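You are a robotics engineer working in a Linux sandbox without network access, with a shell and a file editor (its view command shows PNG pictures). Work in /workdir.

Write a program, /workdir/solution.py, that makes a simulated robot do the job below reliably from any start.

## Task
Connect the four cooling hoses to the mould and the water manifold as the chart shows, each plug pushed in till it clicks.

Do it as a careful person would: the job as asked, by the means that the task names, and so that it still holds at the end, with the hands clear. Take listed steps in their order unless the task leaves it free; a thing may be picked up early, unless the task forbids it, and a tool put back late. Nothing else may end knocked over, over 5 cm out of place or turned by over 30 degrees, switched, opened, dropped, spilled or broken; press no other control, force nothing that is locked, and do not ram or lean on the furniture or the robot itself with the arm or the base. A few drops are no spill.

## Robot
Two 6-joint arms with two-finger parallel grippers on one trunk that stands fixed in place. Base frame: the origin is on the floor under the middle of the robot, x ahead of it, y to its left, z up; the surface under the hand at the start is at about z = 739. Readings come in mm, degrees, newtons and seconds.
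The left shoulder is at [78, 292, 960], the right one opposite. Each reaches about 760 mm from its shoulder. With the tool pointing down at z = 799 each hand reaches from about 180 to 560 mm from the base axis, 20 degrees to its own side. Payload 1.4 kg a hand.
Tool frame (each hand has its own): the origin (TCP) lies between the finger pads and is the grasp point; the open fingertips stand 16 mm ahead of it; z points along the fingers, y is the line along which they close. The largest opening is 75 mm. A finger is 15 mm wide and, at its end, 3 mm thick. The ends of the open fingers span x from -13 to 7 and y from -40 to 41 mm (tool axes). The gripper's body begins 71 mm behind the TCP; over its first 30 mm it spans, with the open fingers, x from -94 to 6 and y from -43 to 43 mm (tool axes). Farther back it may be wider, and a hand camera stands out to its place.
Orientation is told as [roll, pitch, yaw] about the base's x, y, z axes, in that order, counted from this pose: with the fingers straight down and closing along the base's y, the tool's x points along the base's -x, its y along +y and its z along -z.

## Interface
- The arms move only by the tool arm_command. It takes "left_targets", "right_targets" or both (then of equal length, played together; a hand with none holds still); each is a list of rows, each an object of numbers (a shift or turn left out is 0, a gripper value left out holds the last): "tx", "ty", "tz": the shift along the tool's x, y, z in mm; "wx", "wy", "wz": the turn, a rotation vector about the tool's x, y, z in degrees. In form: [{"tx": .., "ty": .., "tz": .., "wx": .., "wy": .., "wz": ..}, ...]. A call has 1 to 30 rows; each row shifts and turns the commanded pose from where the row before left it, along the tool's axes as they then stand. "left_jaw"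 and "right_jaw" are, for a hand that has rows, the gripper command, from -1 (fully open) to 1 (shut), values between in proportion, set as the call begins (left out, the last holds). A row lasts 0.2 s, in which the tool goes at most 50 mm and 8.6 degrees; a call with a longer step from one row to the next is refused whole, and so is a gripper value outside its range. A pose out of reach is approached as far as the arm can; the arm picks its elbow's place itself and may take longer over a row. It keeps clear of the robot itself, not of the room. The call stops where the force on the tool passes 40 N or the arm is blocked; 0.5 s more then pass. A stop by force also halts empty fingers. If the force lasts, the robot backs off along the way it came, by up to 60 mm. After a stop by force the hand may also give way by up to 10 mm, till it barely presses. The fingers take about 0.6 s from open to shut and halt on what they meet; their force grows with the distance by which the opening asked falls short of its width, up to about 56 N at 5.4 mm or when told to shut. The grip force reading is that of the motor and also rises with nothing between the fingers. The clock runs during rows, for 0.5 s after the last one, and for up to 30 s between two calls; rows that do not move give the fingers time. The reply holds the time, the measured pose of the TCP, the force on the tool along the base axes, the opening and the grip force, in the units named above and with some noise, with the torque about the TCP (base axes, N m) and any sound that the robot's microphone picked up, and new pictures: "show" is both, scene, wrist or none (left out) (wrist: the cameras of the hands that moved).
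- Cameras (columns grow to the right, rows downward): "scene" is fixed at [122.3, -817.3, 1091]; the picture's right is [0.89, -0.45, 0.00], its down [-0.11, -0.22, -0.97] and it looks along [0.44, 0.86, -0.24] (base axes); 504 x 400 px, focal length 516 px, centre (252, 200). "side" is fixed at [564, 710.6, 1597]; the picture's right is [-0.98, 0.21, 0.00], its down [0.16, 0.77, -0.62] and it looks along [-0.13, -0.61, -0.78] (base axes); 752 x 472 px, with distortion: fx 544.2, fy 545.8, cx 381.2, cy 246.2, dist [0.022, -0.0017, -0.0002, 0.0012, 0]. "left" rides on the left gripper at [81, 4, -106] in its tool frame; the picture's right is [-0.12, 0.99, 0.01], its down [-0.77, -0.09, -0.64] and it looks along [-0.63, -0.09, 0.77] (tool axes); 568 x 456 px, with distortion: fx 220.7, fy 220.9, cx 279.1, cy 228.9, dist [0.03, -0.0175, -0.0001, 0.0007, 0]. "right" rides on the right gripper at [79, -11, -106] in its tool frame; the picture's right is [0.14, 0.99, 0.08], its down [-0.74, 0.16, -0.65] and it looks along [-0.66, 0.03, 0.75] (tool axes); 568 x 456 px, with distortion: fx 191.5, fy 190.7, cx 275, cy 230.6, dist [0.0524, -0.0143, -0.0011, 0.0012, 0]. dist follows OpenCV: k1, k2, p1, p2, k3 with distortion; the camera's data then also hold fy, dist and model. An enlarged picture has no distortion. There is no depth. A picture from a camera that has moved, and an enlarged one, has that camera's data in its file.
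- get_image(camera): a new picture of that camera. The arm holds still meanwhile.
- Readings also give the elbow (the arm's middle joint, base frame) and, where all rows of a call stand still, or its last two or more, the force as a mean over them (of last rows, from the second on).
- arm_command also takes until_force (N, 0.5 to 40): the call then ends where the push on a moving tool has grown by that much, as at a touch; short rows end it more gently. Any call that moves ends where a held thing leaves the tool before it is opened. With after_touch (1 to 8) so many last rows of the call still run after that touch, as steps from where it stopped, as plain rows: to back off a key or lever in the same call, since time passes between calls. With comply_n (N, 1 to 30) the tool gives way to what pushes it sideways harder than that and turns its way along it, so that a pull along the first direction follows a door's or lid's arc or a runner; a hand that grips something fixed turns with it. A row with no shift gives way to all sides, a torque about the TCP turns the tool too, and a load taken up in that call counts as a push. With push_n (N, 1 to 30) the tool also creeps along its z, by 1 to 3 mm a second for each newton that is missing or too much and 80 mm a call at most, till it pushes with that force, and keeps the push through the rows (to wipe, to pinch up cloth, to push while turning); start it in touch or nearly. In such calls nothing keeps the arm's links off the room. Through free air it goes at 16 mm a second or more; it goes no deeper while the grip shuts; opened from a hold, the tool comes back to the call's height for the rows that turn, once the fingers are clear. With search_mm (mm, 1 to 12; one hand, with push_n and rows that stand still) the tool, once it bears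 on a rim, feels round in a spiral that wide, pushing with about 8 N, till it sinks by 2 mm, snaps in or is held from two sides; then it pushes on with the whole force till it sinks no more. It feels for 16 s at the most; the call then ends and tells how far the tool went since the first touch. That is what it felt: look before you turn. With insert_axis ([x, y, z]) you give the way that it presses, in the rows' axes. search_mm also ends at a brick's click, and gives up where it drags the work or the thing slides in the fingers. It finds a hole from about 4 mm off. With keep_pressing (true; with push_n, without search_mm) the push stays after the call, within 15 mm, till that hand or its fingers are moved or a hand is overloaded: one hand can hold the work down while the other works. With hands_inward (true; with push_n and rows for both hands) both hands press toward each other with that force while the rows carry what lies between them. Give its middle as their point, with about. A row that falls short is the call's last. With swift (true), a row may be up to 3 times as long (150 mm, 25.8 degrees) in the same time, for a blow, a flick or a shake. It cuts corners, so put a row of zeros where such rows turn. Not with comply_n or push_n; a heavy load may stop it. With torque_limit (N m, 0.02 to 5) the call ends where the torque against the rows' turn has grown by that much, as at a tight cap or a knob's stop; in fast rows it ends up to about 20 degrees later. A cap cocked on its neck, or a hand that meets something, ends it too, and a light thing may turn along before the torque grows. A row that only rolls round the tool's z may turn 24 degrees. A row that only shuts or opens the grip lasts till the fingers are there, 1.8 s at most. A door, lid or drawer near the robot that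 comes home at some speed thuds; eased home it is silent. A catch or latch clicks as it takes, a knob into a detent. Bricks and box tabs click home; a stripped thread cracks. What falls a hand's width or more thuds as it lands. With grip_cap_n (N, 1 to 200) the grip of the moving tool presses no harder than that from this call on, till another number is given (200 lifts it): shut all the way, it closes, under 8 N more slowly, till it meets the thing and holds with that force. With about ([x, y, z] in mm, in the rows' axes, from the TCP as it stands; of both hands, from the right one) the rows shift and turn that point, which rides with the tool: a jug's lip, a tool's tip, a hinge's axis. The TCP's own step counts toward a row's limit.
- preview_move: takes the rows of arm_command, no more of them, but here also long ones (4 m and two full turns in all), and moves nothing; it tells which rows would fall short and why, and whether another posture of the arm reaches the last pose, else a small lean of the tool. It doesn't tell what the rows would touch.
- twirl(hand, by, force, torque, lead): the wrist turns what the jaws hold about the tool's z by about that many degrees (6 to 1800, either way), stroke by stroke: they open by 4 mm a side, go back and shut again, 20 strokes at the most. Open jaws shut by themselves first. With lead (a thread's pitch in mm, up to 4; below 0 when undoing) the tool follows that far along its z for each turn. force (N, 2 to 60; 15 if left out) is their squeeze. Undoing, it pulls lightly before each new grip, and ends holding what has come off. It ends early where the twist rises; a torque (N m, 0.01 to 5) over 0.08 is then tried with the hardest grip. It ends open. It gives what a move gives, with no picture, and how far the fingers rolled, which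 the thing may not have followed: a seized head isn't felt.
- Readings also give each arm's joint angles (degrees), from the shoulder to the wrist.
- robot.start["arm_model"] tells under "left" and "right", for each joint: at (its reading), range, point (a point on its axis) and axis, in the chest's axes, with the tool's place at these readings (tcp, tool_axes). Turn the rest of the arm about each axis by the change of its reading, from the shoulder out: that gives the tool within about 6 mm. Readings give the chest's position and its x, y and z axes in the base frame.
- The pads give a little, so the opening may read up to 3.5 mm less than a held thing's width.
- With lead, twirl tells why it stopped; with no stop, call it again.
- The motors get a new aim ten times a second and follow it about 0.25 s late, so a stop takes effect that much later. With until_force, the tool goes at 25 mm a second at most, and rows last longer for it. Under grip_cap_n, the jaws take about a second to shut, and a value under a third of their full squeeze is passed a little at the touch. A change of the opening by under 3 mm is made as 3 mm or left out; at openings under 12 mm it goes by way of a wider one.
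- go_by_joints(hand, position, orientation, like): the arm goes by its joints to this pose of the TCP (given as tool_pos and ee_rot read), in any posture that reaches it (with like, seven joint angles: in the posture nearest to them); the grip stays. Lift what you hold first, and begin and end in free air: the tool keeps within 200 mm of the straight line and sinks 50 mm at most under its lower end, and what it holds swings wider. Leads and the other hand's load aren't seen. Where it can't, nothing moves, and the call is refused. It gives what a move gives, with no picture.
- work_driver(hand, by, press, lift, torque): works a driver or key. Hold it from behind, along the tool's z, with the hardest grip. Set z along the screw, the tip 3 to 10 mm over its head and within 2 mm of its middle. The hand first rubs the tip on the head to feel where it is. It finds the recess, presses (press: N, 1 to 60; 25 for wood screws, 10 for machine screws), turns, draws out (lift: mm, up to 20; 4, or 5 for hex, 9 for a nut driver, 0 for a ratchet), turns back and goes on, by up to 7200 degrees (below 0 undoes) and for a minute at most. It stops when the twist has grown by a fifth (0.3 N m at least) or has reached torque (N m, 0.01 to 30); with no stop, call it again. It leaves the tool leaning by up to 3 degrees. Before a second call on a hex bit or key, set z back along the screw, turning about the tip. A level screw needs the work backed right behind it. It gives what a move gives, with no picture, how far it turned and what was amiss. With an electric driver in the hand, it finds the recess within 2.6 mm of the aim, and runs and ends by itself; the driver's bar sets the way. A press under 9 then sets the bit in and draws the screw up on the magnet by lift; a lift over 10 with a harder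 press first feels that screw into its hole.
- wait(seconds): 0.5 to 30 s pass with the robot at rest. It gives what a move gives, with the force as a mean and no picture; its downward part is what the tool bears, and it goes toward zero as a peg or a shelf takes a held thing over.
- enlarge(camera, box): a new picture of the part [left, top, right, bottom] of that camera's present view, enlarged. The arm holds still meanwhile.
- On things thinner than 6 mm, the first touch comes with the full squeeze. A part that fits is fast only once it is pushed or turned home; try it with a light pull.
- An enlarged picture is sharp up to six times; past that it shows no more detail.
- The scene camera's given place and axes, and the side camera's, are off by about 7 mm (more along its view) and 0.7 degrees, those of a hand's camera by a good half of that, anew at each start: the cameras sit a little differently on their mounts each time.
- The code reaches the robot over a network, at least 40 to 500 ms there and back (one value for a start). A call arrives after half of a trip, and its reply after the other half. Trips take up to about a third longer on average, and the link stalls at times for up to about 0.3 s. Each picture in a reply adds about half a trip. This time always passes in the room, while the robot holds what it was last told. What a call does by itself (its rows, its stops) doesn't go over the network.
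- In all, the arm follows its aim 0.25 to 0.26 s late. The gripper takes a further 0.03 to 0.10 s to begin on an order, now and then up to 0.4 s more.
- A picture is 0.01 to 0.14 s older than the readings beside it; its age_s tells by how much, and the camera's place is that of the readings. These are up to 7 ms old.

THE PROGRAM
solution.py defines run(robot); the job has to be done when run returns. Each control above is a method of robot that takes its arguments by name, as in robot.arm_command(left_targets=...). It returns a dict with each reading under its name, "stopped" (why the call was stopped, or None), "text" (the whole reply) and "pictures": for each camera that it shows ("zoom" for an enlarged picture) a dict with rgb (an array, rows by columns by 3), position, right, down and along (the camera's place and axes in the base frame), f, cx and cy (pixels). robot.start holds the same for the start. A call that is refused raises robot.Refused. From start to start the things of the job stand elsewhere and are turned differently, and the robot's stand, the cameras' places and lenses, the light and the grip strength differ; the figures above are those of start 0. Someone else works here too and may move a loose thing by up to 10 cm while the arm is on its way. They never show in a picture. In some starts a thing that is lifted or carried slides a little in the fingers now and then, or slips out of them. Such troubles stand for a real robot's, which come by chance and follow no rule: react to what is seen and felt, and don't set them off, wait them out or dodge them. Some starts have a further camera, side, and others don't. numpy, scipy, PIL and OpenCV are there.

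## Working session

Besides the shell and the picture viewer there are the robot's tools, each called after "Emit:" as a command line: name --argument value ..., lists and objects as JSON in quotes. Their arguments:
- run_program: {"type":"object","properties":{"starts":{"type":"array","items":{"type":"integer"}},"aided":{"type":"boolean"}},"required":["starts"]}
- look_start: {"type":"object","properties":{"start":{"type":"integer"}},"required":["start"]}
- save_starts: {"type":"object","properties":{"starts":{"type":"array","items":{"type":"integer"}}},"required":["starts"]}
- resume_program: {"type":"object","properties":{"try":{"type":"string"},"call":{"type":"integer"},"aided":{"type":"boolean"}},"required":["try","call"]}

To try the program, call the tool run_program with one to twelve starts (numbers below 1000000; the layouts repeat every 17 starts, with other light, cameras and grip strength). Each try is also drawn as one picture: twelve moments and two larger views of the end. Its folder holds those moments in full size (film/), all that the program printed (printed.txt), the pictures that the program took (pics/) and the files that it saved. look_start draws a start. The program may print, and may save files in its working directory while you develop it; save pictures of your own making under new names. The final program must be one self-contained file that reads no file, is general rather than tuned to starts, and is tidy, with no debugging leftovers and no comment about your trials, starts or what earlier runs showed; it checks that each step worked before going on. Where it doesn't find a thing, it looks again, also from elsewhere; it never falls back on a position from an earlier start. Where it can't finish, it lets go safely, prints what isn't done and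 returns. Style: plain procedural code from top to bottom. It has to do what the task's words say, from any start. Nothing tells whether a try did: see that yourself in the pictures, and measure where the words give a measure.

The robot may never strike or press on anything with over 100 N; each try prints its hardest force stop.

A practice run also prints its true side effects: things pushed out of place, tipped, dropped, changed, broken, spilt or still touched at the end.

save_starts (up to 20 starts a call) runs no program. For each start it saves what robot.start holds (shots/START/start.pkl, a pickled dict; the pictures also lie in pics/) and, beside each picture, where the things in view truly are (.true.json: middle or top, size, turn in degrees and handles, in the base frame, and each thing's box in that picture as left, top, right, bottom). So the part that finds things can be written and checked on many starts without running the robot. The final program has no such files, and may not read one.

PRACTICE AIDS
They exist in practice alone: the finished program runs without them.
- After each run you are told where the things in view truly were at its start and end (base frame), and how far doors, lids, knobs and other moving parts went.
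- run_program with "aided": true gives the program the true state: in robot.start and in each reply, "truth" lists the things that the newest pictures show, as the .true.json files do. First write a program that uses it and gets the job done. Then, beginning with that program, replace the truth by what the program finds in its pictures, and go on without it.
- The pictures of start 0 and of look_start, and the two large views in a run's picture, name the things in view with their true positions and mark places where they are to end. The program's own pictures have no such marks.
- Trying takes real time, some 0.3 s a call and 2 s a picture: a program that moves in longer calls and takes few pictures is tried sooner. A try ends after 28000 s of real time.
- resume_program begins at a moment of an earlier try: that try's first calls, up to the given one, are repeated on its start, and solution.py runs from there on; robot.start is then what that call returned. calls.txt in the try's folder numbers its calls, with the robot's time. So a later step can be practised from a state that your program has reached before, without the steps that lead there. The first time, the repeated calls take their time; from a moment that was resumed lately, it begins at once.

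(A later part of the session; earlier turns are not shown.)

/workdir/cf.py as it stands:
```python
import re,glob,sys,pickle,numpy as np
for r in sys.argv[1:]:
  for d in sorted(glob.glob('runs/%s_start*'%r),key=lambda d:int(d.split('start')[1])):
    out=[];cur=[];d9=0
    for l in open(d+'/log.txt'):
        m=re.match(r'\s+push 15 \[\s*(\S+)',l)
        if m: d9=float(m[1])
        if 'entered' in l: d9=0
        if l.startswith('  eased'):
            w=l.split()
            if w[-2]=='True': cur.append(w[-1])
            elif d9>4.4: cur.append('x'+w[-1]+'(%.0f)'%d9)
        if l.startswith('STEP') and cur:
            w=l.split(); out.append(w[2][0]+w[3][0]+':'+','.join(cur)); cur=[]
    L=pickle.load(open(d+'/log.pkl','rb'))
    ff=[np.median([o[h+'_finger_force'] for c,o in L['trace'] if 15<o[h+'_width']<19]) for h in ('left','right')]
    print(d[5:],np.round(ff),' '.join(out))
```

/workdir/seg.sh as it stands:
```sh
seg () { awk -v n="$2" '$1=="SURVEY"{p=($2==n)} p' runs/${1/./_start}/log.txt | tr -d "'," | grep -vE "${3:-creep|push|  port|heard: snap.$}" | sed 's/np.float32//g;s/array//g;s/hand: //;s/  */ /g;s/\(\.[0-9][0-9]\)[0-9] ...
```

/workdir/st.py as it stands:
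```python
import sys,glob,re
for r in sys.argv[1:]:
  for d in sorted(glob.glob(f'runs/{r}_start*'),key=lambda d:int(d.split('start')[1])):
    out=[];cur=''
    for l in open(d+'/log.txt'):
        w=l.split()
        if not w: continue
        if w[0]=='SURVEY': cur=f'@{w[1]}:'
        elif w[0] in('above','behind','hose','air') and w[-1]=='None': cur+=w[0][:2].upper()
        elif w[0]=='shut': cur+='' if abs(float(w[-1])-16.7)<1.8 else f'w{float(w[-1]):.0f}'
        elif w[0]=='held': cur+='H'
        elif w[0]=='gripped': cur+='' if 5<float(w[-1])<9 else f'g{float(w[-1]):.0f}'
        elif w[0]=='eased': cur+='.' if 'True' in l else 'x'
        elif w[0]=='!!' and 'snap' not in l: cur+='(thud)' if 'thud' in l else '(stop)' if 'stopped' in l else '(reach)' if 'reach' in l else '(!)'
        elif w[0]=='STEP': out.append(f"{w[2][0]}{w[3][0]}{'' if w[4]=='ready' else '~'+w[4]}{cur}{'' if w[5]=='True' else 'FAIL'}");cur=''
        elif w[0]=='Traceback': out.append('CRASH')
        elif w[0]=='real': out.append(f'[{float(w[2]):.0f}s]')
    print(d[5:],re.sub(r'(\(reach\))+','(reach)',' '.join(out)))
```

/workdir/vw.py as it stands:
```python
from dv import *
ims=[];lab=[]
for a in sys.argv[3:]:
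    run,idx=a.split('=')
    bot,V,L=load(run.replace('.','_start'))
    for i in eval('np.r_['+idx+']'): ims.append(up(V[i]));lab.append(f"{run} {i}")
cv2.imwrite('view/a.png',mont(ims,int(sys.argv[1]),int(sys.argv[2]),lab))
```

Emit:
run_program --starts '[46,47,48,50,52,63,64,65,67,69,44,49]' --aided true

```text
start 46: the program ran to its end; ended at 1194 s after 790 calls; force stops 0; side effects: none; picture: runs/030_start46/film.png
truly, at the start (base frame, mm): blue hose middle [381.0, 78.0, 741.0]; blue hose plug middle [404.0, 362.0, 746.0], turned -3.0 degrees; blue hose plug middle [357.0, -205.0, 746.0], turned 57.0 degrees; red hose middle [415.0, -47.0, 744.0]; red hose plug middle [342.0, 207.0, 746.0], turned -132.0 degrees; red hose plug middle [394.0, -316.0, 745.0], turned -16.0 degrees; yellow hose middle [508.0, 239.0, 743.0]; yellow hose plug middle [532.0, 381.0, 745.0], turned -11.0 degrees; yellow hose plug middle [470.0, 99.0, 745.0], turned 174.0 degrees; green hose middle [446.0, -243.0, 749.0]; green hose plug middle [475.0, -110.0, 745.0], turned -15.0 degrees; green hose plug middle [478.0, -343.0, 749.0], turned -115.0 degrees
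truly, at the end (base frame, mm): blue hose middle [375.0, -22.0, 777.0]; blue hose plug middle [502.0, 150.0, 814.0], turned -90.0 degrees; blue hose plug middle [493.0, -195.0, 783.0], turned -98.0 degrees; red hose middle [389.0, -81.0, 762.0]; red hose plug middle [501.0, 108.0, 775.0], turned -87.0 degrees; red hose plug middle [490.0, -267.0, 783.0], turned -116.0 degrees; yellow hose middle [424.0, 5.0, 776.0]; yellow hose plug middle [500.0, 68.0, 813.0], turned -68.0 degrees; yellow hose plug middle [497.0, -55.0, 775.0], turned 90.0 degrees; green hose middle [419.0, 0.0, 788.0]; green hose plug middle [497.0, -14.0, 813.0], turned -89.0 degrees; green hose plug middle [499.0, 27.0, 776.0], turned -90.0 degrees
All four hoses are connected.

start 47: the program ran to its end; ended at 1054 s after 736 calls; force stops 0; side effects: none; picture: runs/030_start47/film.png
truly, at the start (base frame, mm): blue hose middle [294.0, 70.0, 743.0]; blue hose plug middle [291.0, 353.0, 747.0], turned 3.0 degrees; blue hose plug middle [295.0, -213.0, 747.0], turned 5.0 degrees; red hose middle [428.0, 69.0, 745.0]; red hose plug middle [431.0, 335.0, 747.0], turned -172.0 degrees; red hose plug middle [354.0, -191.0, 748.0], turned -119.0 degrees; yellow hose middle [367.0, 149.0, 744.0]; yellow hose plug middle [359.0, 300.0, 747.0], turned 87.0 degrees; yellow hose plug middle [377.0, -1.0, 747.0], turned 16.0 degrees; green hose middle [395.0, -165.0, 744.0]; green hose plug middle [339.0, -42.0, 747.0], turned 26.0 degrees; green hose plug middle [413.0, -301.0, 747.0], turned -167.0 degrees
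truly, at the end (base frame, mm): blue hose middle [340.0, 21.0, 775.0]; blue hose plug middle [461.0, 194.0, 812.0], turned -89.0 degrees; blue hose plug middle [460.0, -148.0, 782.0], turned -175.0 degrees; red hose middle [354.0, -34.0, 761.0]; red hose plug middle [461.0, 155.0, 774.0], turned -83.0 degrees; red hose plug middle [460.0, -217.0, 782.0], turned -108.0 degrees; yellow hose middle [382.0, 57.0, 783.0]; yellow hose plug middle [460.0, 0.0, 775.0], turned -90.0 degrees; yellow hose plug middle [461.0, 116.0, 811.0], turned -103.0 degrees; green hose middle [383.0, 51.0, 792.0]; green hose plug middle [460.0, 38.0, 812.0], turned -84.0 degrees; green hose plug middle [461.0, 78.0, 776.0], turned -89.0 degrees
All four hoses are connected.

start 48: the program ran to its end; ended at 1157 s after 657 calls; force stops 0; side effects: none; picture: runs/030_start48/film.png
truly, at the start (base frame, mm): blue hose middle [342.0, 147.0, 748.0]; blue hose plug middle [346.0, 430.0, 752.0], turned 7.0 degrees; blue hose plug middle [327.0, -137.0, 752.0], turned 0.0 degrees; red hose middle [379.0, 37.0, 748.0]; red hose plug middle [397.0, 310.0, 752.0], turned -2.0 degrees; red hose plug middle [358.0, -236.0, 752.0], turned 6.0 degrees; yellow hose middle [439.0, 242.0, 749.0]; yellow hose plug middle [416.0, 390.0, 752.0], turned 13.0 degrees; yellow hose plug middle [454.0, 92.0, 752.0], turned -173.0 degrees; green hose middle [460.0, -171.0, 749.0]; green hose plug middle [429.0, -33.0, 752.0], turned -165.0 degrees; green hose plug middle [492.0, -308.0, 752.0], turned 17.0 degrees
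truly, at the end (base frame, mm): blue hose middle [358.0, 56.0, 781.0]; blue hose plug middle [473.0, 235.0, 819.0], turned -84.0 degrees; blue hose plug middle [485.0, -109.0, 788.0], turned 157.0 degrees; red hose middle [374.0, 0.0, 768.0]; red hose plug middle [474.0, 194.0, 781.0], turned -86.0 degrees; red hose plug middle [488.0, -180.0, 788.0], turned -97.0 degrees; yellow hose middle [400.0, 92.0, 785.0]; yellow hose plug middle [475.0, 155.0, 819.0], turned -1.0 degrees; yellow hose plug middle [479.0, 35.0, 780.0], turned 95.0 degrees; green hose middle [398.0, 89.0, 799.0]; green hose plug middle [477.0, 115.0, 781.0], turned 93.0 degrees; green hose plug middle [478.0, 74.0, 819.0], turned 114.0 degrees
All four hoses are connected.

start 50: the program ran to its end; ended at 1132 s after 713 calls; force stops 0; side effects: none; picture: runs/030_start50/film.png
truly, at the start (base frame, mm): blue hose middle [374.0, 45.0, 755.0]; blue hose plug middle [373.0, 327.0, 757.0], turned 1.0 degrees; blue hose plug middle [389.0, -232.0, 758.0], turned -146.0 degrees; red hose middle [334.0, -19.0, 753.0]; red hose plug middle [330.0, 250.0, 757.0], turned 16.0 degrees; red hose plug middle [271.0, -283.0, 757.0], turned -20.0 degrees; yellow hose middle [457.0, 232.0, 754.0]; yellow hose plug middle [494.0, 375.0, 757.0], turned -2.0 degrees; yellow hose plug middle [418.0, 88.0, 757.0], turned 172.0 degrees; green hose middle [424.0, -199.0, 754.0]; green hose plug middle [390.0, -64.0, 757.0], turned 17.0 degrees; green hose plug middle [432.0, -338.0, 757.0], turned -180.0 degrees
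truly, at the end (base frame, mm): blue hose middle [341.0, -12.0, 780.0]; blue hose plug middle [466.0, 161.0, 824.0], turned -92.0 degrees; blue hose plug middle [449.0, -182.0, 793.0], turned -100.0 degrees; red hose middle [348.0, -63.0, 773.0]; red hose plug middle [464.0, 121.0, 786.0], turned -87.0 degrees; red hose plug middle [445.0, -252.0, 793.0], turned 90.0 degrees; yellow hose middle [381.0, 24.0, 792.0]; yellow hose plug middle [456.0, -37.0, 786.0], turned -93.0 degrees; yellow hose plug middle [462.0, 82.0, 823.0], turned -115.0 degrees; green hose middle [380.0, 27.0, 803.0]; green hose plug middle [460.0, 43.0, 786.0], turned -95.0 degrees; green hose plug middle [457.0, 2.0, 824.0], turned -91.0 degrees
All four hoses are connected.

start 52: the program ran to its end; ended at 1138 s after 716 calls; force stops 0; side effects: none; picture: runs/030_start52/film.png
truly, at the start (base frame, mm): blue hose middle [369.0, 6.0, 751.0]; blue hose plug middle [348.0, 286.0, 755.0], turned -170.0 degrees; blue hose plug middle [339.0, -275.0, 755.0], turned -9.0 degrees; red hose middle [428.0, -98.0, 751.0]; red hose plug middle [395.0, 173.0, 755.0], turned 23.0 degrees; red hose plug middle [436.0, -371.0, 755.0], turned 3.0 degrees; yellow hose middle [480.0, 200.0, 752.0]; yellow hose plug middle [514.0, 348.0, 755.0], turned 163.0 degrees; yellow hose plug middle [466.0, 51.0, 755.0], turned -11.0 degrees; green hose middle [435.0, -203.0, 756.0]; green hose plug middle [476.0, -70.0, 755.0], turned 172.0 degrees; green hose plug middle [379.0, -332.0, 756.0], turned -31.0 degrees
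truly, at the end (base frame, mm): blue hose middle [360.0, 49.0, 785.0]; blue hose plug middle [484.0, 224.0, 824.0], turned -87.0 degrees; blue hose plug middle [481.0, -121.0, 792.0], turned 118.0 degrees; red hose middle [376.0, -8.0, 771.0]; red hose plug middle [483.0, 183.0, 785.0], turned -85.0 degrees; red hose plug middle [481.0, -193.0, 792.0], turned -149.0 degrees; yellow hose middle [403.0, 83.0, 792.0]; yellow hose plug middle [483.0, 142.0, 823.0], turned 81.0 degrees; yellow hose plug middle [481.0, 21.0, 784.0], turned 95.0 degrees; green hose middle [403.0, 80.0, 805.0]; green hose plug middle [482.0, 102.0, 786.0], turned 92.0 degrees; green hose plug middle [482.0, 60.0, 823.0], turned -93.0 degrees
All four hoses are connected.

start 63: the program ran to its end; ended at 1183 s after 794 calls; force stops 0; side effects: none; picture: runs/030_start63/film.png
truly, at the start (base frame, mm): blue hose middle [381.0, 78.0, 741.0]; blue hose plug middle [404.0, 362.0, 746.0], turned -3.0 degrees; blue hose plug middle [357.0, -205.0, 746.0], turned 57.0 degrees; red hose middle [415.0, -47.0, 744.0]; red hose plug middle [342.0, 207.0, 746.0], turned -132.0 degrees; red hose plug middle [394.0, -316.0, 745.0], turned -16.0 degrees; yellow hose middle [508.0, 239.0, 743.0]; yellow hose plug middle [532.0, 381.0, 745.0], turned -11.0 degrees; yellow hose plug middle [470.0, 99.0, 745.0], turned 174.0 degrees; green hose middle [446.0, -243.0, 749.0]; green hose plug middle [475.0, -110.0, 745.0], turned -15.0 degrees; green hose plug middle [478.0, -343.0, 749.0], turned -115.0 degrees
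truly, at the end (base frame, mm): blue hose middle [375.0, -22.0, 777.0]; blue hose plug middle [502.0, 150.0, 814.0], turned -90.0 degrees; blue hose plug middle [493.0, -195.0, 783.0], turned -97.0 degrees; red hose middle [390.0, -81.0, 762.0]; red hose plug middle [501.0, 109.0, 775.0], turned -88.0 degrees; red hose plug middle [492.0, -268.0, 783.0], turned -110.0 degrees; yellow hose middle [424.0, 6.0, 776.0]; yellow hose plug middle [500.0, 68.0, 813.0], turned -65.0 degrees; yellow hose plug middle [497.0, -55.0, 775.0], turned 90.0 degrees; green hose middle [419.0, 1.0, 788.0]; green hose plug middle [497.0, -14.0, 814.0], turned -89.0 degrees; green hose plug middle [499.0, 27.0, 776.0], turned -91.0 degrees
All four hoses are connected.

start 64: the program ran to its end; ended at 1138 s after 639 calls; force stops 0; side effects: none; picture: runs/030_start64/film.png
truly, at the start (base frame, mm): blue hose middle [294.0, 70.0, 743.0]; blue hose plug middle [291.0, 353.0, 747.0], turned 3.0 degrees; blue hose plug middle [295.0, -213.0, 747.0], turned 5.0 degrees; red hose middle [428.0, 69.0, 745.0]; red hose plug middle [431.0, 335.0, 747.0], turned -172.0 degrees; red hose plug middle [354.0, -191.0, 748.0], turned -119.0 degrees; yellow hose middle [367.0, 149.0, 744.0]; yellow hose plug middle [359.0, 300.0, 747.0], turned 87.0 degrees; yellow hose plug middle [377.0, -1.0, 747.0], turned 16.0 degrees; green hose middle [395.0, -165.0, 744.0]; green hose plug middle [339.0, -42.0, 747.0], turned 26.0 degrees; green hose plug middle [413.0, -301.0, 747.0], turned -167.0 degrees
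truly, at the end (base frame, mm): blue hose middle [340.0, 21.0, 775.0]; blue hose plug middle [461.0, 194.0, 812.0], turned -89.0 degrees; blue hose plug middle [460.0, -148.0, 782.0], turned 94.0 degrees; red hose middle [355.0, -34.0, 761.0]; red hose plug middle [461.0, 155.0, 775.0], turned -41.0 degrees; red hose plug middle [460.0, -217.0, 782.0], turned -108.0 degrees; yellow hose middle [381.0, 57.0, 783.0]; yellow hose plug middle [460.0, 0.0, 774.0], turned -89.0 degrees; yellow hose plug middle [461.0, 116.0, 811.0], turned -135.0 degrees; green hose middle [383.0, 51.0, 792.0]; green hose plug middle [460.0, 38.0, 812.0], turned -82.0 degrees; green hose plug middle [461.0, 78.0, 775.0], turned -90.0 degrees
All four hoses are connected.

start 65: the program ran to its end; ended at 1053 s after 692 calls; force stops 0; side effects: none; picture: runs/030_start65/film.png
truly, at the start (base frame, mm): blue hose middle [342.0, 147.0, 748.0]; blue hose plug middle [346.0, 430.0, 752.0], turned 7.0 degrees; blue hose plug middle [327.0, -137.0, 752.0], turned 0.0 degrees; red hose middle [379.0, 37.0, 748.0]; red hose plug middle [397.0, 310.0, 752.0], turned -2.0 degrees; red hose plug middle [358.0, -236.0, 752.0], turned 6.0 degrees; yellow hose middle [439.0, 242.0, 749.0]; yellow hose plug middle [416.0, 390.0, 752.0], turned 13.0 degrees; yellow hose plug middle [454.0, 92.0, 752.0], turned -173.0 degrees; green hose middle [460.0, -171.0, 749.0]; green hose plug middle [429.0, -33.0, 752.0], turned -165.0 degrees; green hose plug middle [492.0, -308.0, 752.0], turned 17.0 degrees
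truly, at the end (base frame, mm): blue hose middle [357.0, 55.0, 781.0]; blue hose plug middle [472.0, 234.0, 819.0], turned -84.0 degrees; blue hose plug middle [485.0, -109.0, 788.0], turned 103.0 degrees; red hose middle [375.0, 0.0, 767.0]; red hose plug middle [474.0, 195.0, 781.0], turned -86.0 degrees; red hose plug middle [488.0, -180.0, 788.0], turned -113.0 degrees; yellow hose middle [400.0, 92.0, 785.0]; yellow hose plug middle [480.0, 35.0, 781.0], turned -86.0 degrees; yellow hose plug middle [475.0, 155.0, 818.0], turned 113.0 degrees; green hose middle [398.0, 88.0, 798.0]; green hose plug middle [477.0, 115.0, 781.0], turned 93.0 degrees; green hose plug middle [478.0, 74.0, 819.0], turned 104.0 degrees
All four hoses are connected.

start 67: the program ran to its end; ended at 1128 s after 662 calls; force stops 0; side effects: none; picture: runs/030_start67/film.png
truly, at the start (base frame, mm): blue hose middle [374.0, 45.0, 755.0]; blue hose plug middle [373.0, 327.0, 757.0], turned 1.0 degrees; blue hose plug middle [389.0, -232.0, 758.0], turned -146.0 degrees; red hose middle [334.0, -19.0, 753.0]; red hose plug middle [330.0, 250.0, 757.0], turned 16.0 degrees; red hose plug middle [271.0, -283.0, 757.0], turned -20.0 degrees; yellow hose middle [457.0, 231.0, 754.0]; yellow hose plug middle [494.0, 375.0, 757.0], turned -2.0 degrees; yellow hose plug middle [418.0, 88.0, 757.0], turned 172.0 degrees; green hose middle [424.0, -199.0, 754.0]; green hose plug middle [390.0, -64.0, 757.0], turned 17.0 degrees; green hose plug middle [432.0, -338.0, 757.0], turned -180.0 degrees
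truly, at the end (base frame, mm): blue hose middle [341.0, -12.0, 780.0]; blue hose plug middle [466.0, 161.0, 823.0], turned -91.0 degrees; blue hose plug middle [449.0, -182.0, 793.0], turned -98.0 degrees; red hose middle [348.0, -63.0, 774.0]; red hose plug middle [464.0, 121.0, 786.0], turned 80.0 degrees; red hose plug middle [445.0, -252.0, 793.0], turned 89.0 degrees; yellow hose middle [380.0, 25.0, 792.0]; yellow hose plug middle [455.0, -37.0, 786.0], turned -92.0 degrees; yellow hose plug middle [462.0, 82.0, 823.0], turned -119.0 degrees; green hose middle [379.0, 27.0, 803.0]; green hose plug middle [460.0, 43.0, 786.0], turned -95.0 degrees; green hose plug middle [457.0, 2.0, 823.0], turned -91.0 degrees
All four hoses are connected.

start 69: the program ran to its end; ended at 1284 s after 717 calls; force stops 0; side effects: none; picture: runs/030_start69/film.png
truly, at the start (base frame, mm): blue hose middle [369.0, 6.0, 751.0]; blue hose plug middle [348.0, 286.0, 755.0], turned -170.0 degrees; blue hose plug middle [339.0, -275.0, 755.0], turned -9.0 degrees; red hose middle [428.0, -97.0, 751.0]; red hose plug middle [395.0, 173.0, 755.0], turned 23.0 degrees; red hose plug middle [436.0, -371.0, 755.0], turned 3.0 degrees; yellow hose middle [480.0, 200.0, 752.0]; yellow hose plug middle [513.0, 348.0, 755.0], turned 163.0 degrees; yellow hose plug middle [466.0, 51.0, 755.0], turned -11.0 degrees; green hose middle [435.0, -203.0, 756.0]; green hose plug middle [476.0, -70.0, 755.0], turned 172.0 degrees; green hose plug middle [379.0, -332.0, 756.0], turned -31.0 degrees; cooling chart middle [801.0, -142.0, 882.0], turned -96.0 degrees
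truly, at the end (base frame, mm): blue hose middle [359.0, 50.0, 787.0]; blue hose plug middle [484.0, 224.0, 824.0], turned -89.0 degrees; blue hose plug middle [481.0, -121.0, 792.0], turned -94.0 degrees; red hose middle [376.0, -8.0, 772.0]; red hose plug middle [483.0, 183.0, 785.0], turned -88.0 degrees; red hose plug middle [481.0, -193.0, 792.0], turned 166.0 degrees; yellow hose middle [403.0, 83.0, 792.0]; yellow hose plug middle [483.0, 142.0, 823.0], turned 81.0 degrees; yellow hose plug middle [482.0, 21.0, 785.0], turned 95.0 degrees; green hose middle [403.0, 80.0, 806.0]; green hose plug middle [482.0, 102.0, 786.0], turned 98.0 degrees; green hose plug middle [482.0, 60.0, 824.0], turned -92.0 degrees
All four hoses are connected.

start 44: the program ran to its end; ended at 1085 s after 711 calls; force stops 0; side effects: none; picture: runs/030_start44/film.png
truly, at the start (base frame, mm): blue hose middle [362.0, 219.0, 746.0]; blue hose plug middle [363.0, 504.0, 751.0], turned -2.0 degrees; blue hose plug middle [360.0, -67.0, 751.0], turned -2.0 degrees; red hose middle [434.0, 91.0, 746.0]; red hose plug middle [449.0, 364.0, 751.0], turned -13.0 degrees; red hose plug middle [492.0, -172.0, 751.0], turned -159.0 degrees; yellow hose middle [509.0, 267.0, 748.0]; yellow hose plug middle [525.0, 419.0, 751.0], turned 176.0 degrees; yellow hose plug middle [486.0, 116.0, 751.0], turned -10.0 degrees; green hose middle [548.0, -159.0, 748.0]; green hose plug middle [518.0, -22.0, 751.0], turned -171.0 degrees; green hose plug middle [619.0, -276.0, 751.0], turned 39.0 degrees
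truly, at the end (base frame, mm): blue hose middle [406.0, 113.0, 784.0]; blue hose plug middle [517.0, 297.0, 821.0], turned -85.0 degrees; blue hose plug middle [540.0, -49.0, 789.0], turned -90.0 degrees; red hose middle [427.0, 55.0, 769.0]; red hose plug middle [520.0, 255.0, 781.0], turned -82.0 degrees; red hose plug middle [545.0, -123.0, 789.0], turned 119.0 degrees; yellow hose middle [446.0, 144.0, 793.0]; yellow hose plug middle [531.0, 88.0, 781.0], turned 88.0 degrees; yellow hose plug middle [522.0, 214.0, 821.0], turned 97.0 degrees; green hose middle [448.0, 138.0, 805.0]; green hose plug middle [528.0, 129.0, 821.0], turned 95.0 degrees; green hose plug middle [525.0, 172.0, 781.0], turned 92.0 degrees
All four hoses are connected.

start 49: the program ran to its end; ended at 1372 s after 908 calls; force stops 1, the hardest at 40 N; side effects: none; picture: runs/030_start49/film.png
truly, at the start (base frame, mm): blue hose middle [275.0, 121.0, 725.0]; blue hose plug middle [270.0, 400.0, 748.0], turned 133.0 degrees; blue hose plug middle [328.0, -154.0, 745.0], turned 17.0 degrees; red hose middle [393.0, 8.0, 741.0]; red hose plug middle [411.0, 277.0, 745.0], turned 173.0 degrees; red hose plug middle [377.0, -258.0, 745.0], turned -19.0 degrees; yellow hose middle [450.0, 323.0, 742.0]; yellow hose plug middle [425.0, 454.0, 745.0], turned 23.0 degrees; yellow hose plug middle [456.0, 186.0, 745.0], turned 12.0 degrees; green hose middle [438.0, -66.0, 742.0]; green hose plug middle [446.0, 76.0, 745.0], turned 179.0 degrees; green hose plug middle [425.0, -207.0, 745.0], turned -5.0 degrees
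truly, at the end (base frame, mm): blue hose middle [327.0, 62.0, 751.0]; blue hose plug middle [349.0, 317.0, 745.0], turned -31.0 degrees; blue hose plug middle [492.0, -90.0, 783.0], turned 94.0 degrees; red hose middle [347.0, -15.0, 753.0]; red hose plug middle [358.0, 234.0, 745.0], turned 162.0 degrees; red hose plug middle [496.0, -163.0, 783.0], turned 94.0 degrees; yellow hose middle [402.0, 103.0, 778.0]; yellow hose plug middle [482.0, 50.0, 775.0], turned 84.0 degrees; yellow hose plug middle [475.0, 173.0, 814.0], turned 110.0 degrees; green hose middle [399.0, 104.0, 794.0]; green hose plug middle [480.0, 89.0, 815.0], turned 95.0 degrees; green hose plug middle [478.0, 132.0, 776.0], turned 92.0 degrees
Not connected: 1, 4
```

```bash
cd /workdir && python3 st.py 030; python3 cf.py 030; grep -n "!!\|by joints\|REFUSED" runs/030_start*/log.txt | grep -v "snap.\]" | cut -c1-220
```

```text
030_start44 Fl~lay@50: 2l@57:. 6l~fetch@69:. 5r@86:FAIL 5l@97:. 3l~fetch@125:. 1l~lay@142: Fl@149:. Rr@161:. 4l@173:. 1l@185:(stop). [1806s]
030_start46 2l@50:. 6l~fetch@62:. 3r@79:. 5r~fetch@91:FAIL 5r@112:ABFAIL 5r~fetch@119:. Fr~lay@139: 1l~lay@146: Fr@153:. 4l~lay@165: Rr~lay@172: Rr@179:. 4l@191:. 1l@203:. [1922s]
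030_start47 2l@56:. 6l~fetch@68:. 3r@85:. 5r~fetch@97:. 1l~lay@114: Fl@121:. Rr~lay@133: Rr@140:. 4l~lay@152: 4r@161:(stop)FAIL 4l~lay@170: 4l@179:. 1l@191:. [1673s]
030_start48 2l@50:. 6l~fetch@62:. 3r@79:. 5r~fetch@91:. Fl@108:. Rr~lay@120: 4l~lay@127: Rr~lay@134: Rr@141:. 4l@153:. 1l@165:. [1736s]
030_start49 1l~lay@50: Fr~lay@57: 2l@64:. 6l~fetch@76:. 3l@93:ABFAIL 3l~lay@98: 3l@105:. 5r~fetch@117:xxxxx(thud)FAIL 5r@156:. Fr@168:. Rr~lay@180: 4l~lay@187: Rl@194:. 4l~lay@206: 4l~lay@215:(stop)w20 4l~lay@224: [2216s]
030_start50 2l@50:. 6l~fetch@62:. 3r~lay@79: 3r@86:. 5r~fetch@110:. Fr@127:. 4l~lay@139: Rr~lay@146: Rr@153:. 4l~lay@165: 4l@174:. 1l@186:. [1816s]
030_start52 2l~lay@50: 2l@57:. 6l~fetch@69:. 3r~lay@86: 3r@93:. 5r~fetch@105:. 1l~lay@122: Fl@129:. 4l~lay@141: Rr~lay@148: Rr@155:. 4l@167:. 1l@179:. [1788s]
030_start63 2l@50:. 6l~fetch@62:. 3r@79:. 5r~fetch@91:FAIL 5r@112:ABFAIL 5r~fetch@119:. Fr~lay@139: 1l~lay@146: Fr@153:. 4l~lay@165: Rr~lay@172: Rr@179:. 4l@191:. 1l@203:. [1947s]
030_start64 2l@52:. 6l~fetch@64:. 3r@81:. 5r~fetch@93:. 1l~lay@110: Fl@117:. Rr~lay@129: Rr@136:. 4l@148:. 1l@160:. [1714s]
030_start65 2l@50:. 6l~fetch@62:g0FAIL 6l~fetch@71:. 3r@88:. 5r~fetch@100:. Fl@117:. Rr~lay@129: 4l~lay@136: Rr~lay@143: Rr@150:. 4l@162:. 1l@174:. [1672s]
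030_start67 2l@50:. 6l~fetch@62:. 3r~lay@79: 3r@86:. 5r~fetch@98:. Fr@115:. 4l~lay@127: Rr~lay@134: Rr@141:. 4l@153:. 1l@165:. [1724s]
030_start69 2l~lay@50: 2l@57:. 6l~fetch@69:. 3r~lay@86: 3r@93:. 5r~fetch@105:. 1l~lay@122: Fl@129:. 4l~lay@141: Rr~lay@148: Rr@155:. 4l@167:. 1l@179:. [1867s]
030_start44 [55. 55.] 2l:18 6l:18 5l:20 3l:18 Fl:20 Rr:20 4l:18 1l:18
030_start46 [50. 50.] 2l:18 6l:18 3r:18 5r:18 Fr:18 Rr:15 4l:18 1l:20
030_start47 [50. 50.] 2l:18 6l:20 3r:18 5r:18 Fl:18 Rr:20 4l:20 1l:18
030_start48 [58. 58.] 2l:20 6l:18 3r:18 5r:20 Fl:18 Rr:18 4l:18 1l:18
030_start49 [53. 53.] 2l:20 6l:20 3l:20 5r:18 Fr:20 Rl:18
030_start50 [54. 54.] 2l:20 6l:20 3r:18 5r:18 Fr:20 Rr:18 4l:18 1l:18
030_start52 [60. 60.] 2l:18 6l:18 3r:18 5r:18 Fl:18 Rr:20 4l:20 1l:20
030_start63 [50. 50.] 2l:18 6l:18 3r:20 5r:18 Fr:18 Rr:20 4l:18 1l:18
030_start64 [50. 50.] 2l:18 6l:18 3r:18 5r:18 Fl:20 Rr:18 4l:20 1l:20
030_start65 [58. 58.] 2l:20 6l:20 3r:18 5r:20 Fl:20 Rr:20 4l:18 1l:18
030_start67 [54. 54.] 2l:18 6l:18 3r:18 5r:18 Fr:18 Rr:18 4l:20 1l:20
030_start69 [60. 60.] 2l:18 6l:18 3r:20 5r:18 Fl:18 Rr:20 4l:18 1l:18
runs/030_start44/log.txt:353:   !! t 1034.8 call 664 ['stopped in row 22 (left hand): the arm was blocked (arm near the other arm); the commanded pose is now the measured one']
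runs/030_start44/log.txt:377:  by joints right None [1.1 0.5 1.3]
runs/030_start47/log.txt:290:   !! t 825.8 call 563 ['stopped in row 5 (right hand): the held thing left the tool; the commanded pose is now the measured one']
runs/030_start47/log.txt:291:  by joints right None [-0.4 -0.2 -0.5]
runs/030_start49/log.txt:349:   !! t 866.0 call 577 ['heard: thud']
runs/030_start49/log.txt:517:   !! t 1302.5 call 862 ['stopped in row 1 (left hand): the force on the tool passed its limit at 40 N (the readings are from after the stop); the commanded pose is now the measured one']
runs/030_start49/log.txt:519:  by joints left None [-0.1  0.9  0.3]
```

```bash
cd /workdir && . ./seg.sh; W=200; seg 030.49 187; seg 030.49 206; seg 030.49 215 "push|  port"; seg 030.49 224; ls runs/030_start49 | grep jpg | tr '\n' ' '
```

```text
SURVEY 187 call 735 4 [(b -126 170 9 58 99) (r -124 -433 9 -94 99) (r -73 90 10 70 96)]
options [(-15 4 l False 90) (12 RETURN r False -433) (14 4 r False 90) (24 RETURN l False -433) (67 4 l True 90) (81 1 l True 170)]
 lay 4 l [-73.3 89.9 9.5] (160 ([-80. 249.9 9.7]) 93 left 16)
 above 191 [(([-61.8 115.7 10.3]) [(0.99)])]
 behind 192 [-61.7 115.3 8.9] 1.11 0.97 0.93 [0 15 -8 30 7 30]
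 shut 193 [-1.1 1.6 -1.6] [-1.6 -1.9 -0.5] 17.3
STEP - 4 left lay True
SURVEY 206 call 818 4 [(b -133 172 9 62 99) (r -139 89 10 74 97)]
options [(13 4 l False 89) (17 4 r False 89) (21 4 l True 89) (39 4 r True 89) (41 1 l True 172) (52 1 l False 172)]
 lay 4 l [-139.4 88.7 10. ] (108 ([-120. 108.7 9.7]) 53 left 16)
 above 210 [(([-129.8 116.1 11. ]) [(0.99)])]
 behind 211 [-129.4 116.5 9.4] 3.81 0.99 0.92 [0 15 0 30 7 30]
 shut 212 [-0.4 -1.5 -2.6] [-0.2 4.3 -2.5] 17.3
STEP - 4 left lay True
 seated RETURN [(0.63 -0.1) (0.71 0.8)]
SURVEY 215 call 849 4 [(b -133 173 9 60 99) (r -128 84 10 71 97)]
options [(25 4 l False 84) (26 4 r False 84) (26 4 l True 84) (41 1 l True 173) (42 4 r True 84) (52 1 l False 173)]
 lay 4 l [-128.2 84.2 10. ] (101 ([-120. 124.2 9.7]) 63 left 16)
 lay 4 r [-128.2 84.2 10. ] (1109 ([ -60. -155.8 9.7]) 53 left 0)
 above 219 [(([-117.5 111.2 10.9]) [(0.99)])]
 behind 220 [-118. 110.3 9. ] -2.38 0.9 0.7 [0 35.0 -8 44.0 7 30]
 creep 47.0 [ 1.6 0.3 -2.1]
 creep 38.0 [ 1.8 0.7 -2.5]
 creep 30.0 [ 0.4 0.4 -1.2]
 creep 23.0 [-0.3 0.8 -0.4]
 !! t 1302.5 call 862 [stopped in row 1 (left hand): the force on the tool passed its limit at 40 N (the readings are from after the stop); the commanded pose is now the measured one]
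 shut 221 [-2.5 1.7 -1.7] [-1.8 3.3 -2. ] 20.2
 by joints left None [-0.1 0.9 0.3]
STEP - 4 left lay True
 seated RETURN [(0.63 -0.3) (0.74 1.0)]
SURVEY 224 call 882 4 [(b -133 173 9 60 100) (r -133 86 10 71 96)]
options [(29 4 r False 86) (32 4 l False 86) (39 4 l True 86) (41 1 l True 173) (50 4 r True 86) (52 1 l False 173)]
 lay 4 r [-132.5 86.2 10. ] (1105 ([ -60. -153.8 9.7]) 53 left 0)
 lay 4 l [-132.5 86.2 10. ] (103 ([-120. 126.2 9.7]) 63 left 16)
 above 228 [(([-122.1 112.6 10.9]) [(1.0)])]
 behind 229 [-121.6 113.1 9. ] 3.69 0.99 0.93 [0 15 0 30 7 30]
 shut 230 [-1.2 -1.1 -2.5] [-1.5 3.7 -2.1] 17.6
STEP - 4 left lay True
 seated RETURN [(0.61 1.0) (0.75 0.6)]
real time 2216.3 cpu 156.41 calls 908
s01_after_1.jpg s02_after_FLOW.jpg s03_show_2.jpg s04_after_2.jpg s05_offered.jpg s06_show_6.jpg s07_after_6.jpg s08_after_3.jpg s09_after_3.jpg s10_show_3.jpg s11_after_3.jpg s12_offered.jpg s13_show_5.jpg s14_after_5.jpg s15_show_5.jpg s16_after_5.jpg s17_show_FLOW.jpg s18_after_FLOW.jpg s19_after_RETURN.jpg s20_after_4.jpg s21_show_RETURN.jpg s22_after_RETURN.jpg s23_after_4.jpg s24_after_4.jpg s25_after_4.jpg 
```

```bash
cd /workdir && python3 vw.py 3 520 030.49=206,210,212,219,221,230
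```

```text
(no output)
```

View /workdir/view/a.png

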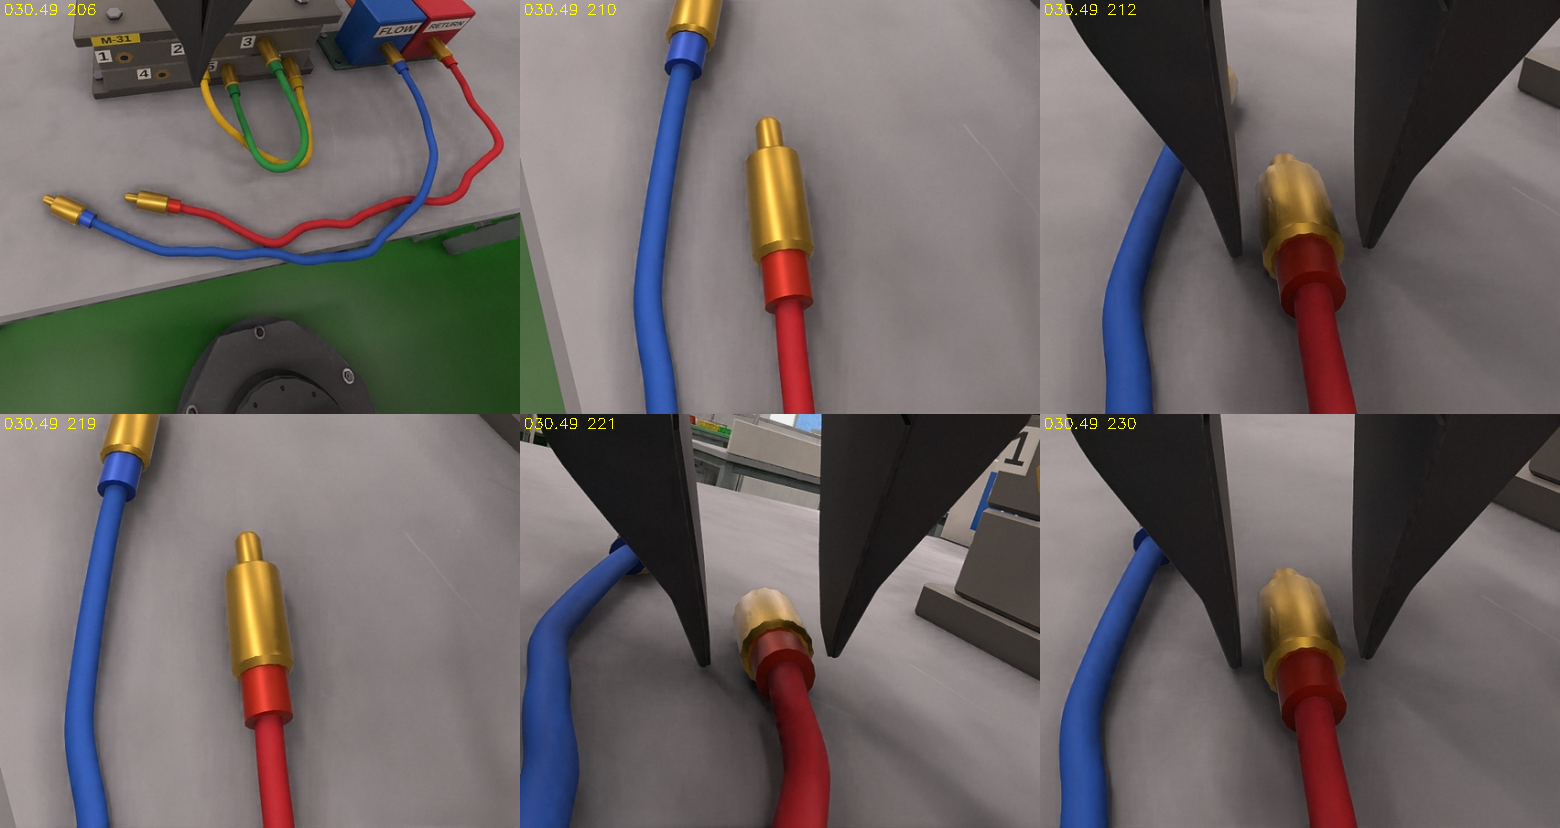

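```bash
cd /workdir && . ./seg.sh; W=170; seg 030.49 117 "creep|push [369] |heard: snap.$"; echo; seg 030.46 91 "push|heard: snap.$" | tail -42; echo; seg 030.44 86; echo; seg 030.65 62
```

```text
SURVEY 117 call 361 4 [(r -142 -403 10 -110 98) (b -71 -438 9 -76 98) (b -132 128 10 92 97) (r -68 128 9 82 97)]
options [(8 5 r True -62) (42 5 l True -62) (42 FLOW r True -438) (52 FLOW r False -438) (94 RETURN r False -403) (98 RETURN l False -403)]
 hose 121 28 (([-195.5 -55.1 22. ]) 30 15 168)
 astride 123 [ 0.8 0.1 -1.5]
 gripped 6.7
 aim [111. 32.]
 air 124 (([-183.1 137.2 136.9]) ([ 3.7 -9.7 -7.8]) ([-10.3 -9.2]) [(0.76) (0.93) (0.92)])
 shut 127 [-0.7 0.2 -0.3] [ 1.5 -0.5 0.9] 17.6
 shut 128 [-1. -0.9 -0.1] [-0.2 -0.6 1. ] 17.3
 port 129 0.59 [ 0. -1.4 -0.4]
 port 130 0.89 [-0. -2. -0.4]
 port 131 0.92 [ 0. -1.8 0.2]
 port 132 0.92 [-0. -2. -1.4]
 hold 129 0.72 [ 41.3 0.7 -15.3] [ 1. -8.] 0.62 0.72 0.63 0.52
 fits 16.03 6.77
 aimed 133 0 0.5 [5.2 0.5 0.6]
 entered [ 0.6 1.1 -1.5]
 push 12 [ 1.3 -0.5 -1.5] 11.24
 eased [ 0.1 1.3 -1.1] False 12
 port 134 0.6 [ 0. -1.4 -0.2]
 port 135 0.89 [ 0. -1.2 -0.2]
 port 136 0.92 [ 0. -1.4 -0.4]
 port 137 0.8 [-0. 1.4 -0.8]
 hold 134 0.83 [ 43.3 -0.1 -17.9] [ -0.3 -11.1] 0.49 0.83 0.74 0.29
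 fits 18.91 8.83
 aimed 138 1.7 0.5 [6.2 0.5 7.2]
 entered [ 3. -0.1 5.8]
 push 12 [ 3.6 -1.5 4.5] 13.73
 push 15 [ 3.9 -2.3 4.4] 16.11
 eased [2.9 1. 5.2] False 15
 port 139 0.59 [ 0. -1.8 -0.4]
 port 140 0.89 [-0. -1. -0.2]
 port 141 0.92 [ 0. -2.4 -0.4]
 port 142 0.78 [ 0. -0.4 -0.8]
 hold 139 0.83 [ 42.2 0.3 -17.8] [ 0.4 -11.3] 0.62 0.83 0.7 0.25
 fits 17.81 9.08
 aimed 143 -1.7 0.5 [5.7 1.7 6.3]
 entered [2.1 2.4 3.3]
 push 12 [2.5 0.4 2.3] 16.58
 eased [2.1 2.3 3.4] False 12
 port 144 0.61 [ 0. -1.8 -0.2]
 port 145 0.89 [ 0. -1.6 -0.6]
 port 146 0.92 [ 0. -0.2 0.2]
 port 147 0.82 [-0. 0.4 -0.8]
 hold 144 0.83 [ 42.6 0.5 -18.3] [ 0.7 -11.8] 0.54 0.83 0.75 0.17
 fits 18.26 9.26
 aimed 148 0 2.2 [3.9 2.3 0.5]
 entered [1.9 1.3 1.4]
 push 12 [ 3.3 -0.4 1.4] 10.74
 push 15 [ 3.1 -1.3 0.7] 19.67
 eased [ 0.8 2.8 -0.4] False 15
 port 149 0.62 [ 0. -0.4 -0.4]
 port 150 0.89 [ 0. -1.6 -0.6]
 port 151 0.92 [ 0. -1.4 0.2]
 port 152 0.79 [-0. 0.4 -0.6]
 hold 149 0.83 [ 42.3 0.3 -18.7] [ 0.4 -12.4] 0.55 0.83 0.74 0.27
 fits 18.21 9.49
 aimed 153 0 -1.3 [7.3 3. 9.6]
 entered [2.4 2.3 3.3]
 push 12 [3.2 0.1 2.6] 13.38
 push 15 [ 3.2 -0.5 2.1] 18.99
 eased [2.4 2.5 2.8] False 15
 !! t 866.0 call 577 [heard: thud]
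STEP - 5 right fetch False
 seated 3 [(0.74 -0.5) (0.8 -1.9)]

SURVEY 91 call 264 4 [(b -119 312 8 86 97) (r -177 156 10 120 97) (r -112 -367 9 -107 92) (b -152 -257 9 -95 92)]
options [(8 5 r True -61) (42 5 l True -61) (54 FLOW r False -257) (56 FLOW l False -257) (62 FLOW l True -257) (66 4 l False 156)]
 hose 95 28 (([-168.4 -61. 22. ]) 0 15 144)
 astride 97 [ 2.3 1.5 -3. ]
 gripped 7.2
 aim [106.4 32. ]
 air 98 (([-232.3 48.5 80.9]) ([-79.9 77. -51.9]) ([ 28.8 -46.6]) [(0.83) (0.97) (0.98)])
 aim [76.3 81.9]
 air 101 (([-199.7 77.8 130.1]) ([-24.8 37. -7.4]) ([ 10.4 -30.2]) [(0.96) (0.72) (0.88)])
 creep 47.0 [ 1. -0.4 0.1]
 creep 38.0 [ 0.3 0.4 -0.4]
 creep 30.0 [ 0.1 -0.3 0.7]
 creep 23.0 [0.4 0.6 0.2]
 shut 104 [ 0.3 -0.2 0.3] [ 1.7 -0.8 0.2] 17.1
 creep 47.0 [-0.3 -2.4 -1.5]
 creep 38.0 [-0.6 -2. -2.2]
 creep 30.0 [ 0.3 -1.1 -0. ]
 creep 23.0 [0. 0.4 0.7]
 shut 105 [-0.4 0.3 -0. ] [0.2 0.3 0.2] 17.7
 creep 9.0 [ 6.2 15.5 18.1]
 creep 6.0 [ 4.5 14.8 15.9]
 creep 3.0 [3.6 6.6 8.8]
 creep 0.0 [1.9 1.9 0.5]
 port 106 0.39 [-0. -1.2 -0.4]
 port 107 0.8 [0. 0.2 0. ]
 port 108 0.93 [-0. -1.2 -0.2]
 port 109 0.35 [-0. -2.2 -0.8]
 hold 107 0.53 [ 43.4 0.9 -21.1] [ 1.3 -24.4] 0.53 0.46 0.47
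 fits 21.25 10.72
STEP - 5 right fetch False
 seated 3 [(0.72 -0.2) (0.78 -1.5)]

SURVEY 86 call 232 4 [(b -154 244 9 98 94) (b -116 -328 9 -85 94) (r -79 177 9 76 94) (r -71 -364 9 -70 88) (g -37 -213 8 99 79) (g 47 -474 8 -51 77)]
options [(16 5 r False -474) (20 5 r False -213) (20 5 l False -213) (22 5 r True -474) (25 1 l False 244) (26 3 r True -474)]
 lay 5 r [ 46.9 -474.4 8.3] (667 ([ -60. -294.4 9.7]) -67 left 16)
 lay 5 r [ -36.8 -213. 8.2] (701 ([ -80. -213. 9.7]) 93 right 16)
 lay 5 l [ -36.8 -213. 8.2] (701 ([ -80. -213. 9.7]) 93 right 16)
 above 90 [(([ 63.2 -497.3 8.5]) [(0.91)])]
 behind 91 [ 63.2 -497.5 5.5] -2.35 0.83 0.6 [0 35.0 0 44.0 7 30]
 shut 92 [0.2 0.3 1.1] [ 0.4 -1.6 1.2] 17.5
 hold 94 0.69 [44.4 0.8 -4. ] [1.2 4.2] 0.69 0.61 0.34
 fits -3.75 -3.75
STEP - 5 right ready False

SURVEY 62 call 127 4 [(r -146 -366 9 -92 98) (b -174 -265 9 -90 98) (r -89 179 9 90 97) (b -135 302 8 94 96) (g -68 -166 8 109 92) (g -16 -442 8 -71 91)]
options [(8 6 l True 20) (43 6 r True 20) (44 3 r True -442) (46 5 r True -442) (52 3 r False -442) (54 3 r False -166)]
 hose 66 28 (([-196.4 33.2 22. ]) 0 60 168)
 astride 68 [ 1.7 1.6 -1.7]
 gripped 0.0
STEP - 6 left fetch False
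 seated 2 [(0.14 1.5) (0.76 -0.4)]
```

```bash
cd /workdir && python3 vw.py 4 400 030.49=128,130,133,135,138,143,148,153 030.46=105,107,108,109
```

```text
(no output)
```

View /workdir/view/a.png

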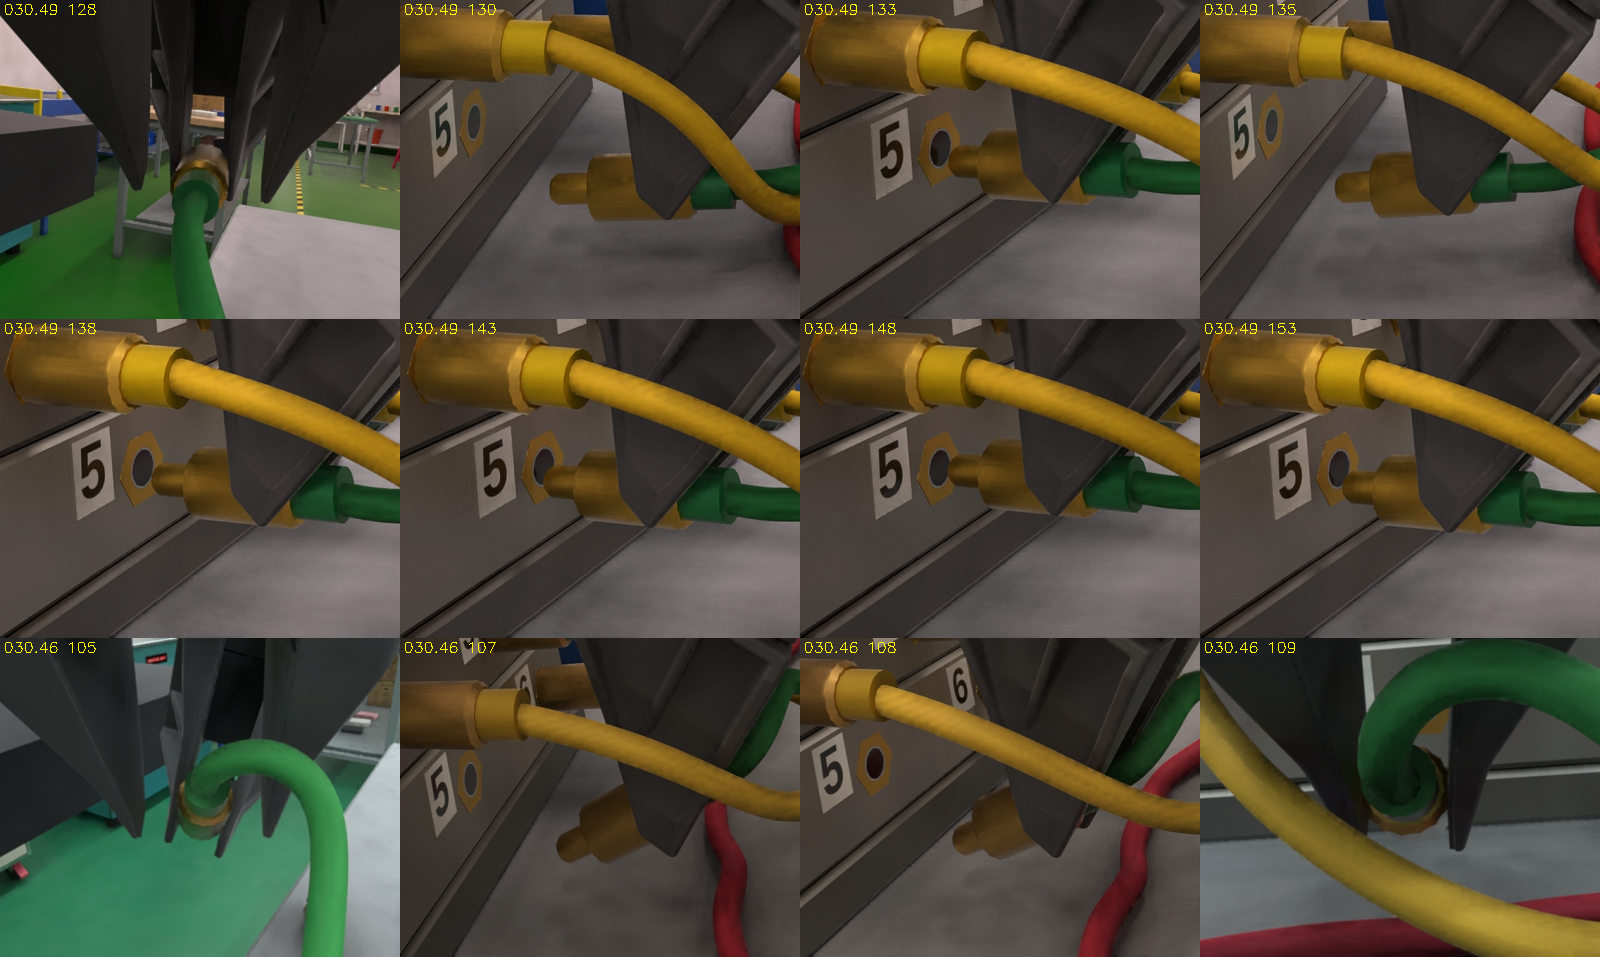

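```bash
cd /workdir && . ./seg.sh; W=170; seg 030.49 117 "  port|heard: snap.$" | sed -n '18,62p'
```

```text
 creep 9.0 [ 4.3 16.7 29.2]
 creep 6.0 [ 2.8 17.3 27.6]
 creep 3.0 [ 5.6 8.3 17. ]
 creep 0.0 [3.2 3.4 8.2]
 creep -0.3 [4.3 2.2 5.7]
 creep -0.6 [4.4 2.6 5.5]
 creep -0.9 [4.6 3.4 4.6]
 creep -1.2 [5.2 3.1 3.1]
 creep -1.5 [ 6. -1.6 -0.9]
 creep -1.8 [ 5.3 -1.9 -2.9]
 hold 129 0.72 [ 41.3 0.7 -15.3] [ 1. -8.] 0.62 0.72 0.63 0.52
 fits 16.03 6.77
 creep 24.0 [ 2. -7.9 -16.9]
 creep 19.0 [ -2.2 -9. -16.3]
 creep 14.5 [ -6.5 -9. -15.6]
 creep 11.0 [ -7.7 -8.6 -14.8]
 creep 8.0 [-0.9 -3.1 -7.9]
 creep 5.5 [-2. -1.1 -4.2]
 creep 3.5 [-0.6 0.2 -0.5]
 aimed 133 0 0.5 [5.2 0.5 0.6]
 entered [ 0.6 1.1 -1.5]
 push 3 [ 0.5 1.1 -0.9] 7.32
 push 6 [ 0.5 0.2 -1.9] 7.13
 push 9 [ 0.7 -0.2 -1.8] 10.78
 push 12 [ 1.3 -0.5 -1.5] 11.24
 eased [ 0.1 1.3 -1.1] False 12
 creep 9.0 [10.8 1.1 9.8]
 creep 6.0 [ 9. 1.2 11.6]
 creep 3.0 [6.7 1.8 7.8]
 creep 0.0 [5.1 1.6 4.2]
 creep -0.3 [6.7 1.2 3.7]
 creep -0.6 [5.7 2.1 2.2]
 creep -0.9 [5.9 2.7 1.1]
 creep -1.2 [ 6.1 2.1 -0.2]
 hold 134 0.83 [ 43.3 -0.1 -17.9] [ -0.3 -11.1] 0.49 0.83 0.74 0.29
 fits 18.91 8.83
 creep 24.0 [ 5.6 -2.1 -7.9]
 creep 19.0 [ 1.1 -2.8 -8.2]
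 creep 14.5 [-2.8 -3.2 -6.7]
 creep 11.0 [-4.8 -3.4 -5.7]
 creep 8.0 [-5.9 -2.3 -7.3]
 creep 5.5 [-3.7 -0.1 -3.5]
 creep 3.5 [-0.9 0.7 -1.4]
 creep 3.2 [-1.1 0.8 -1.8]
 creep 2.9 [-0.7 0.5 -1.5]
```

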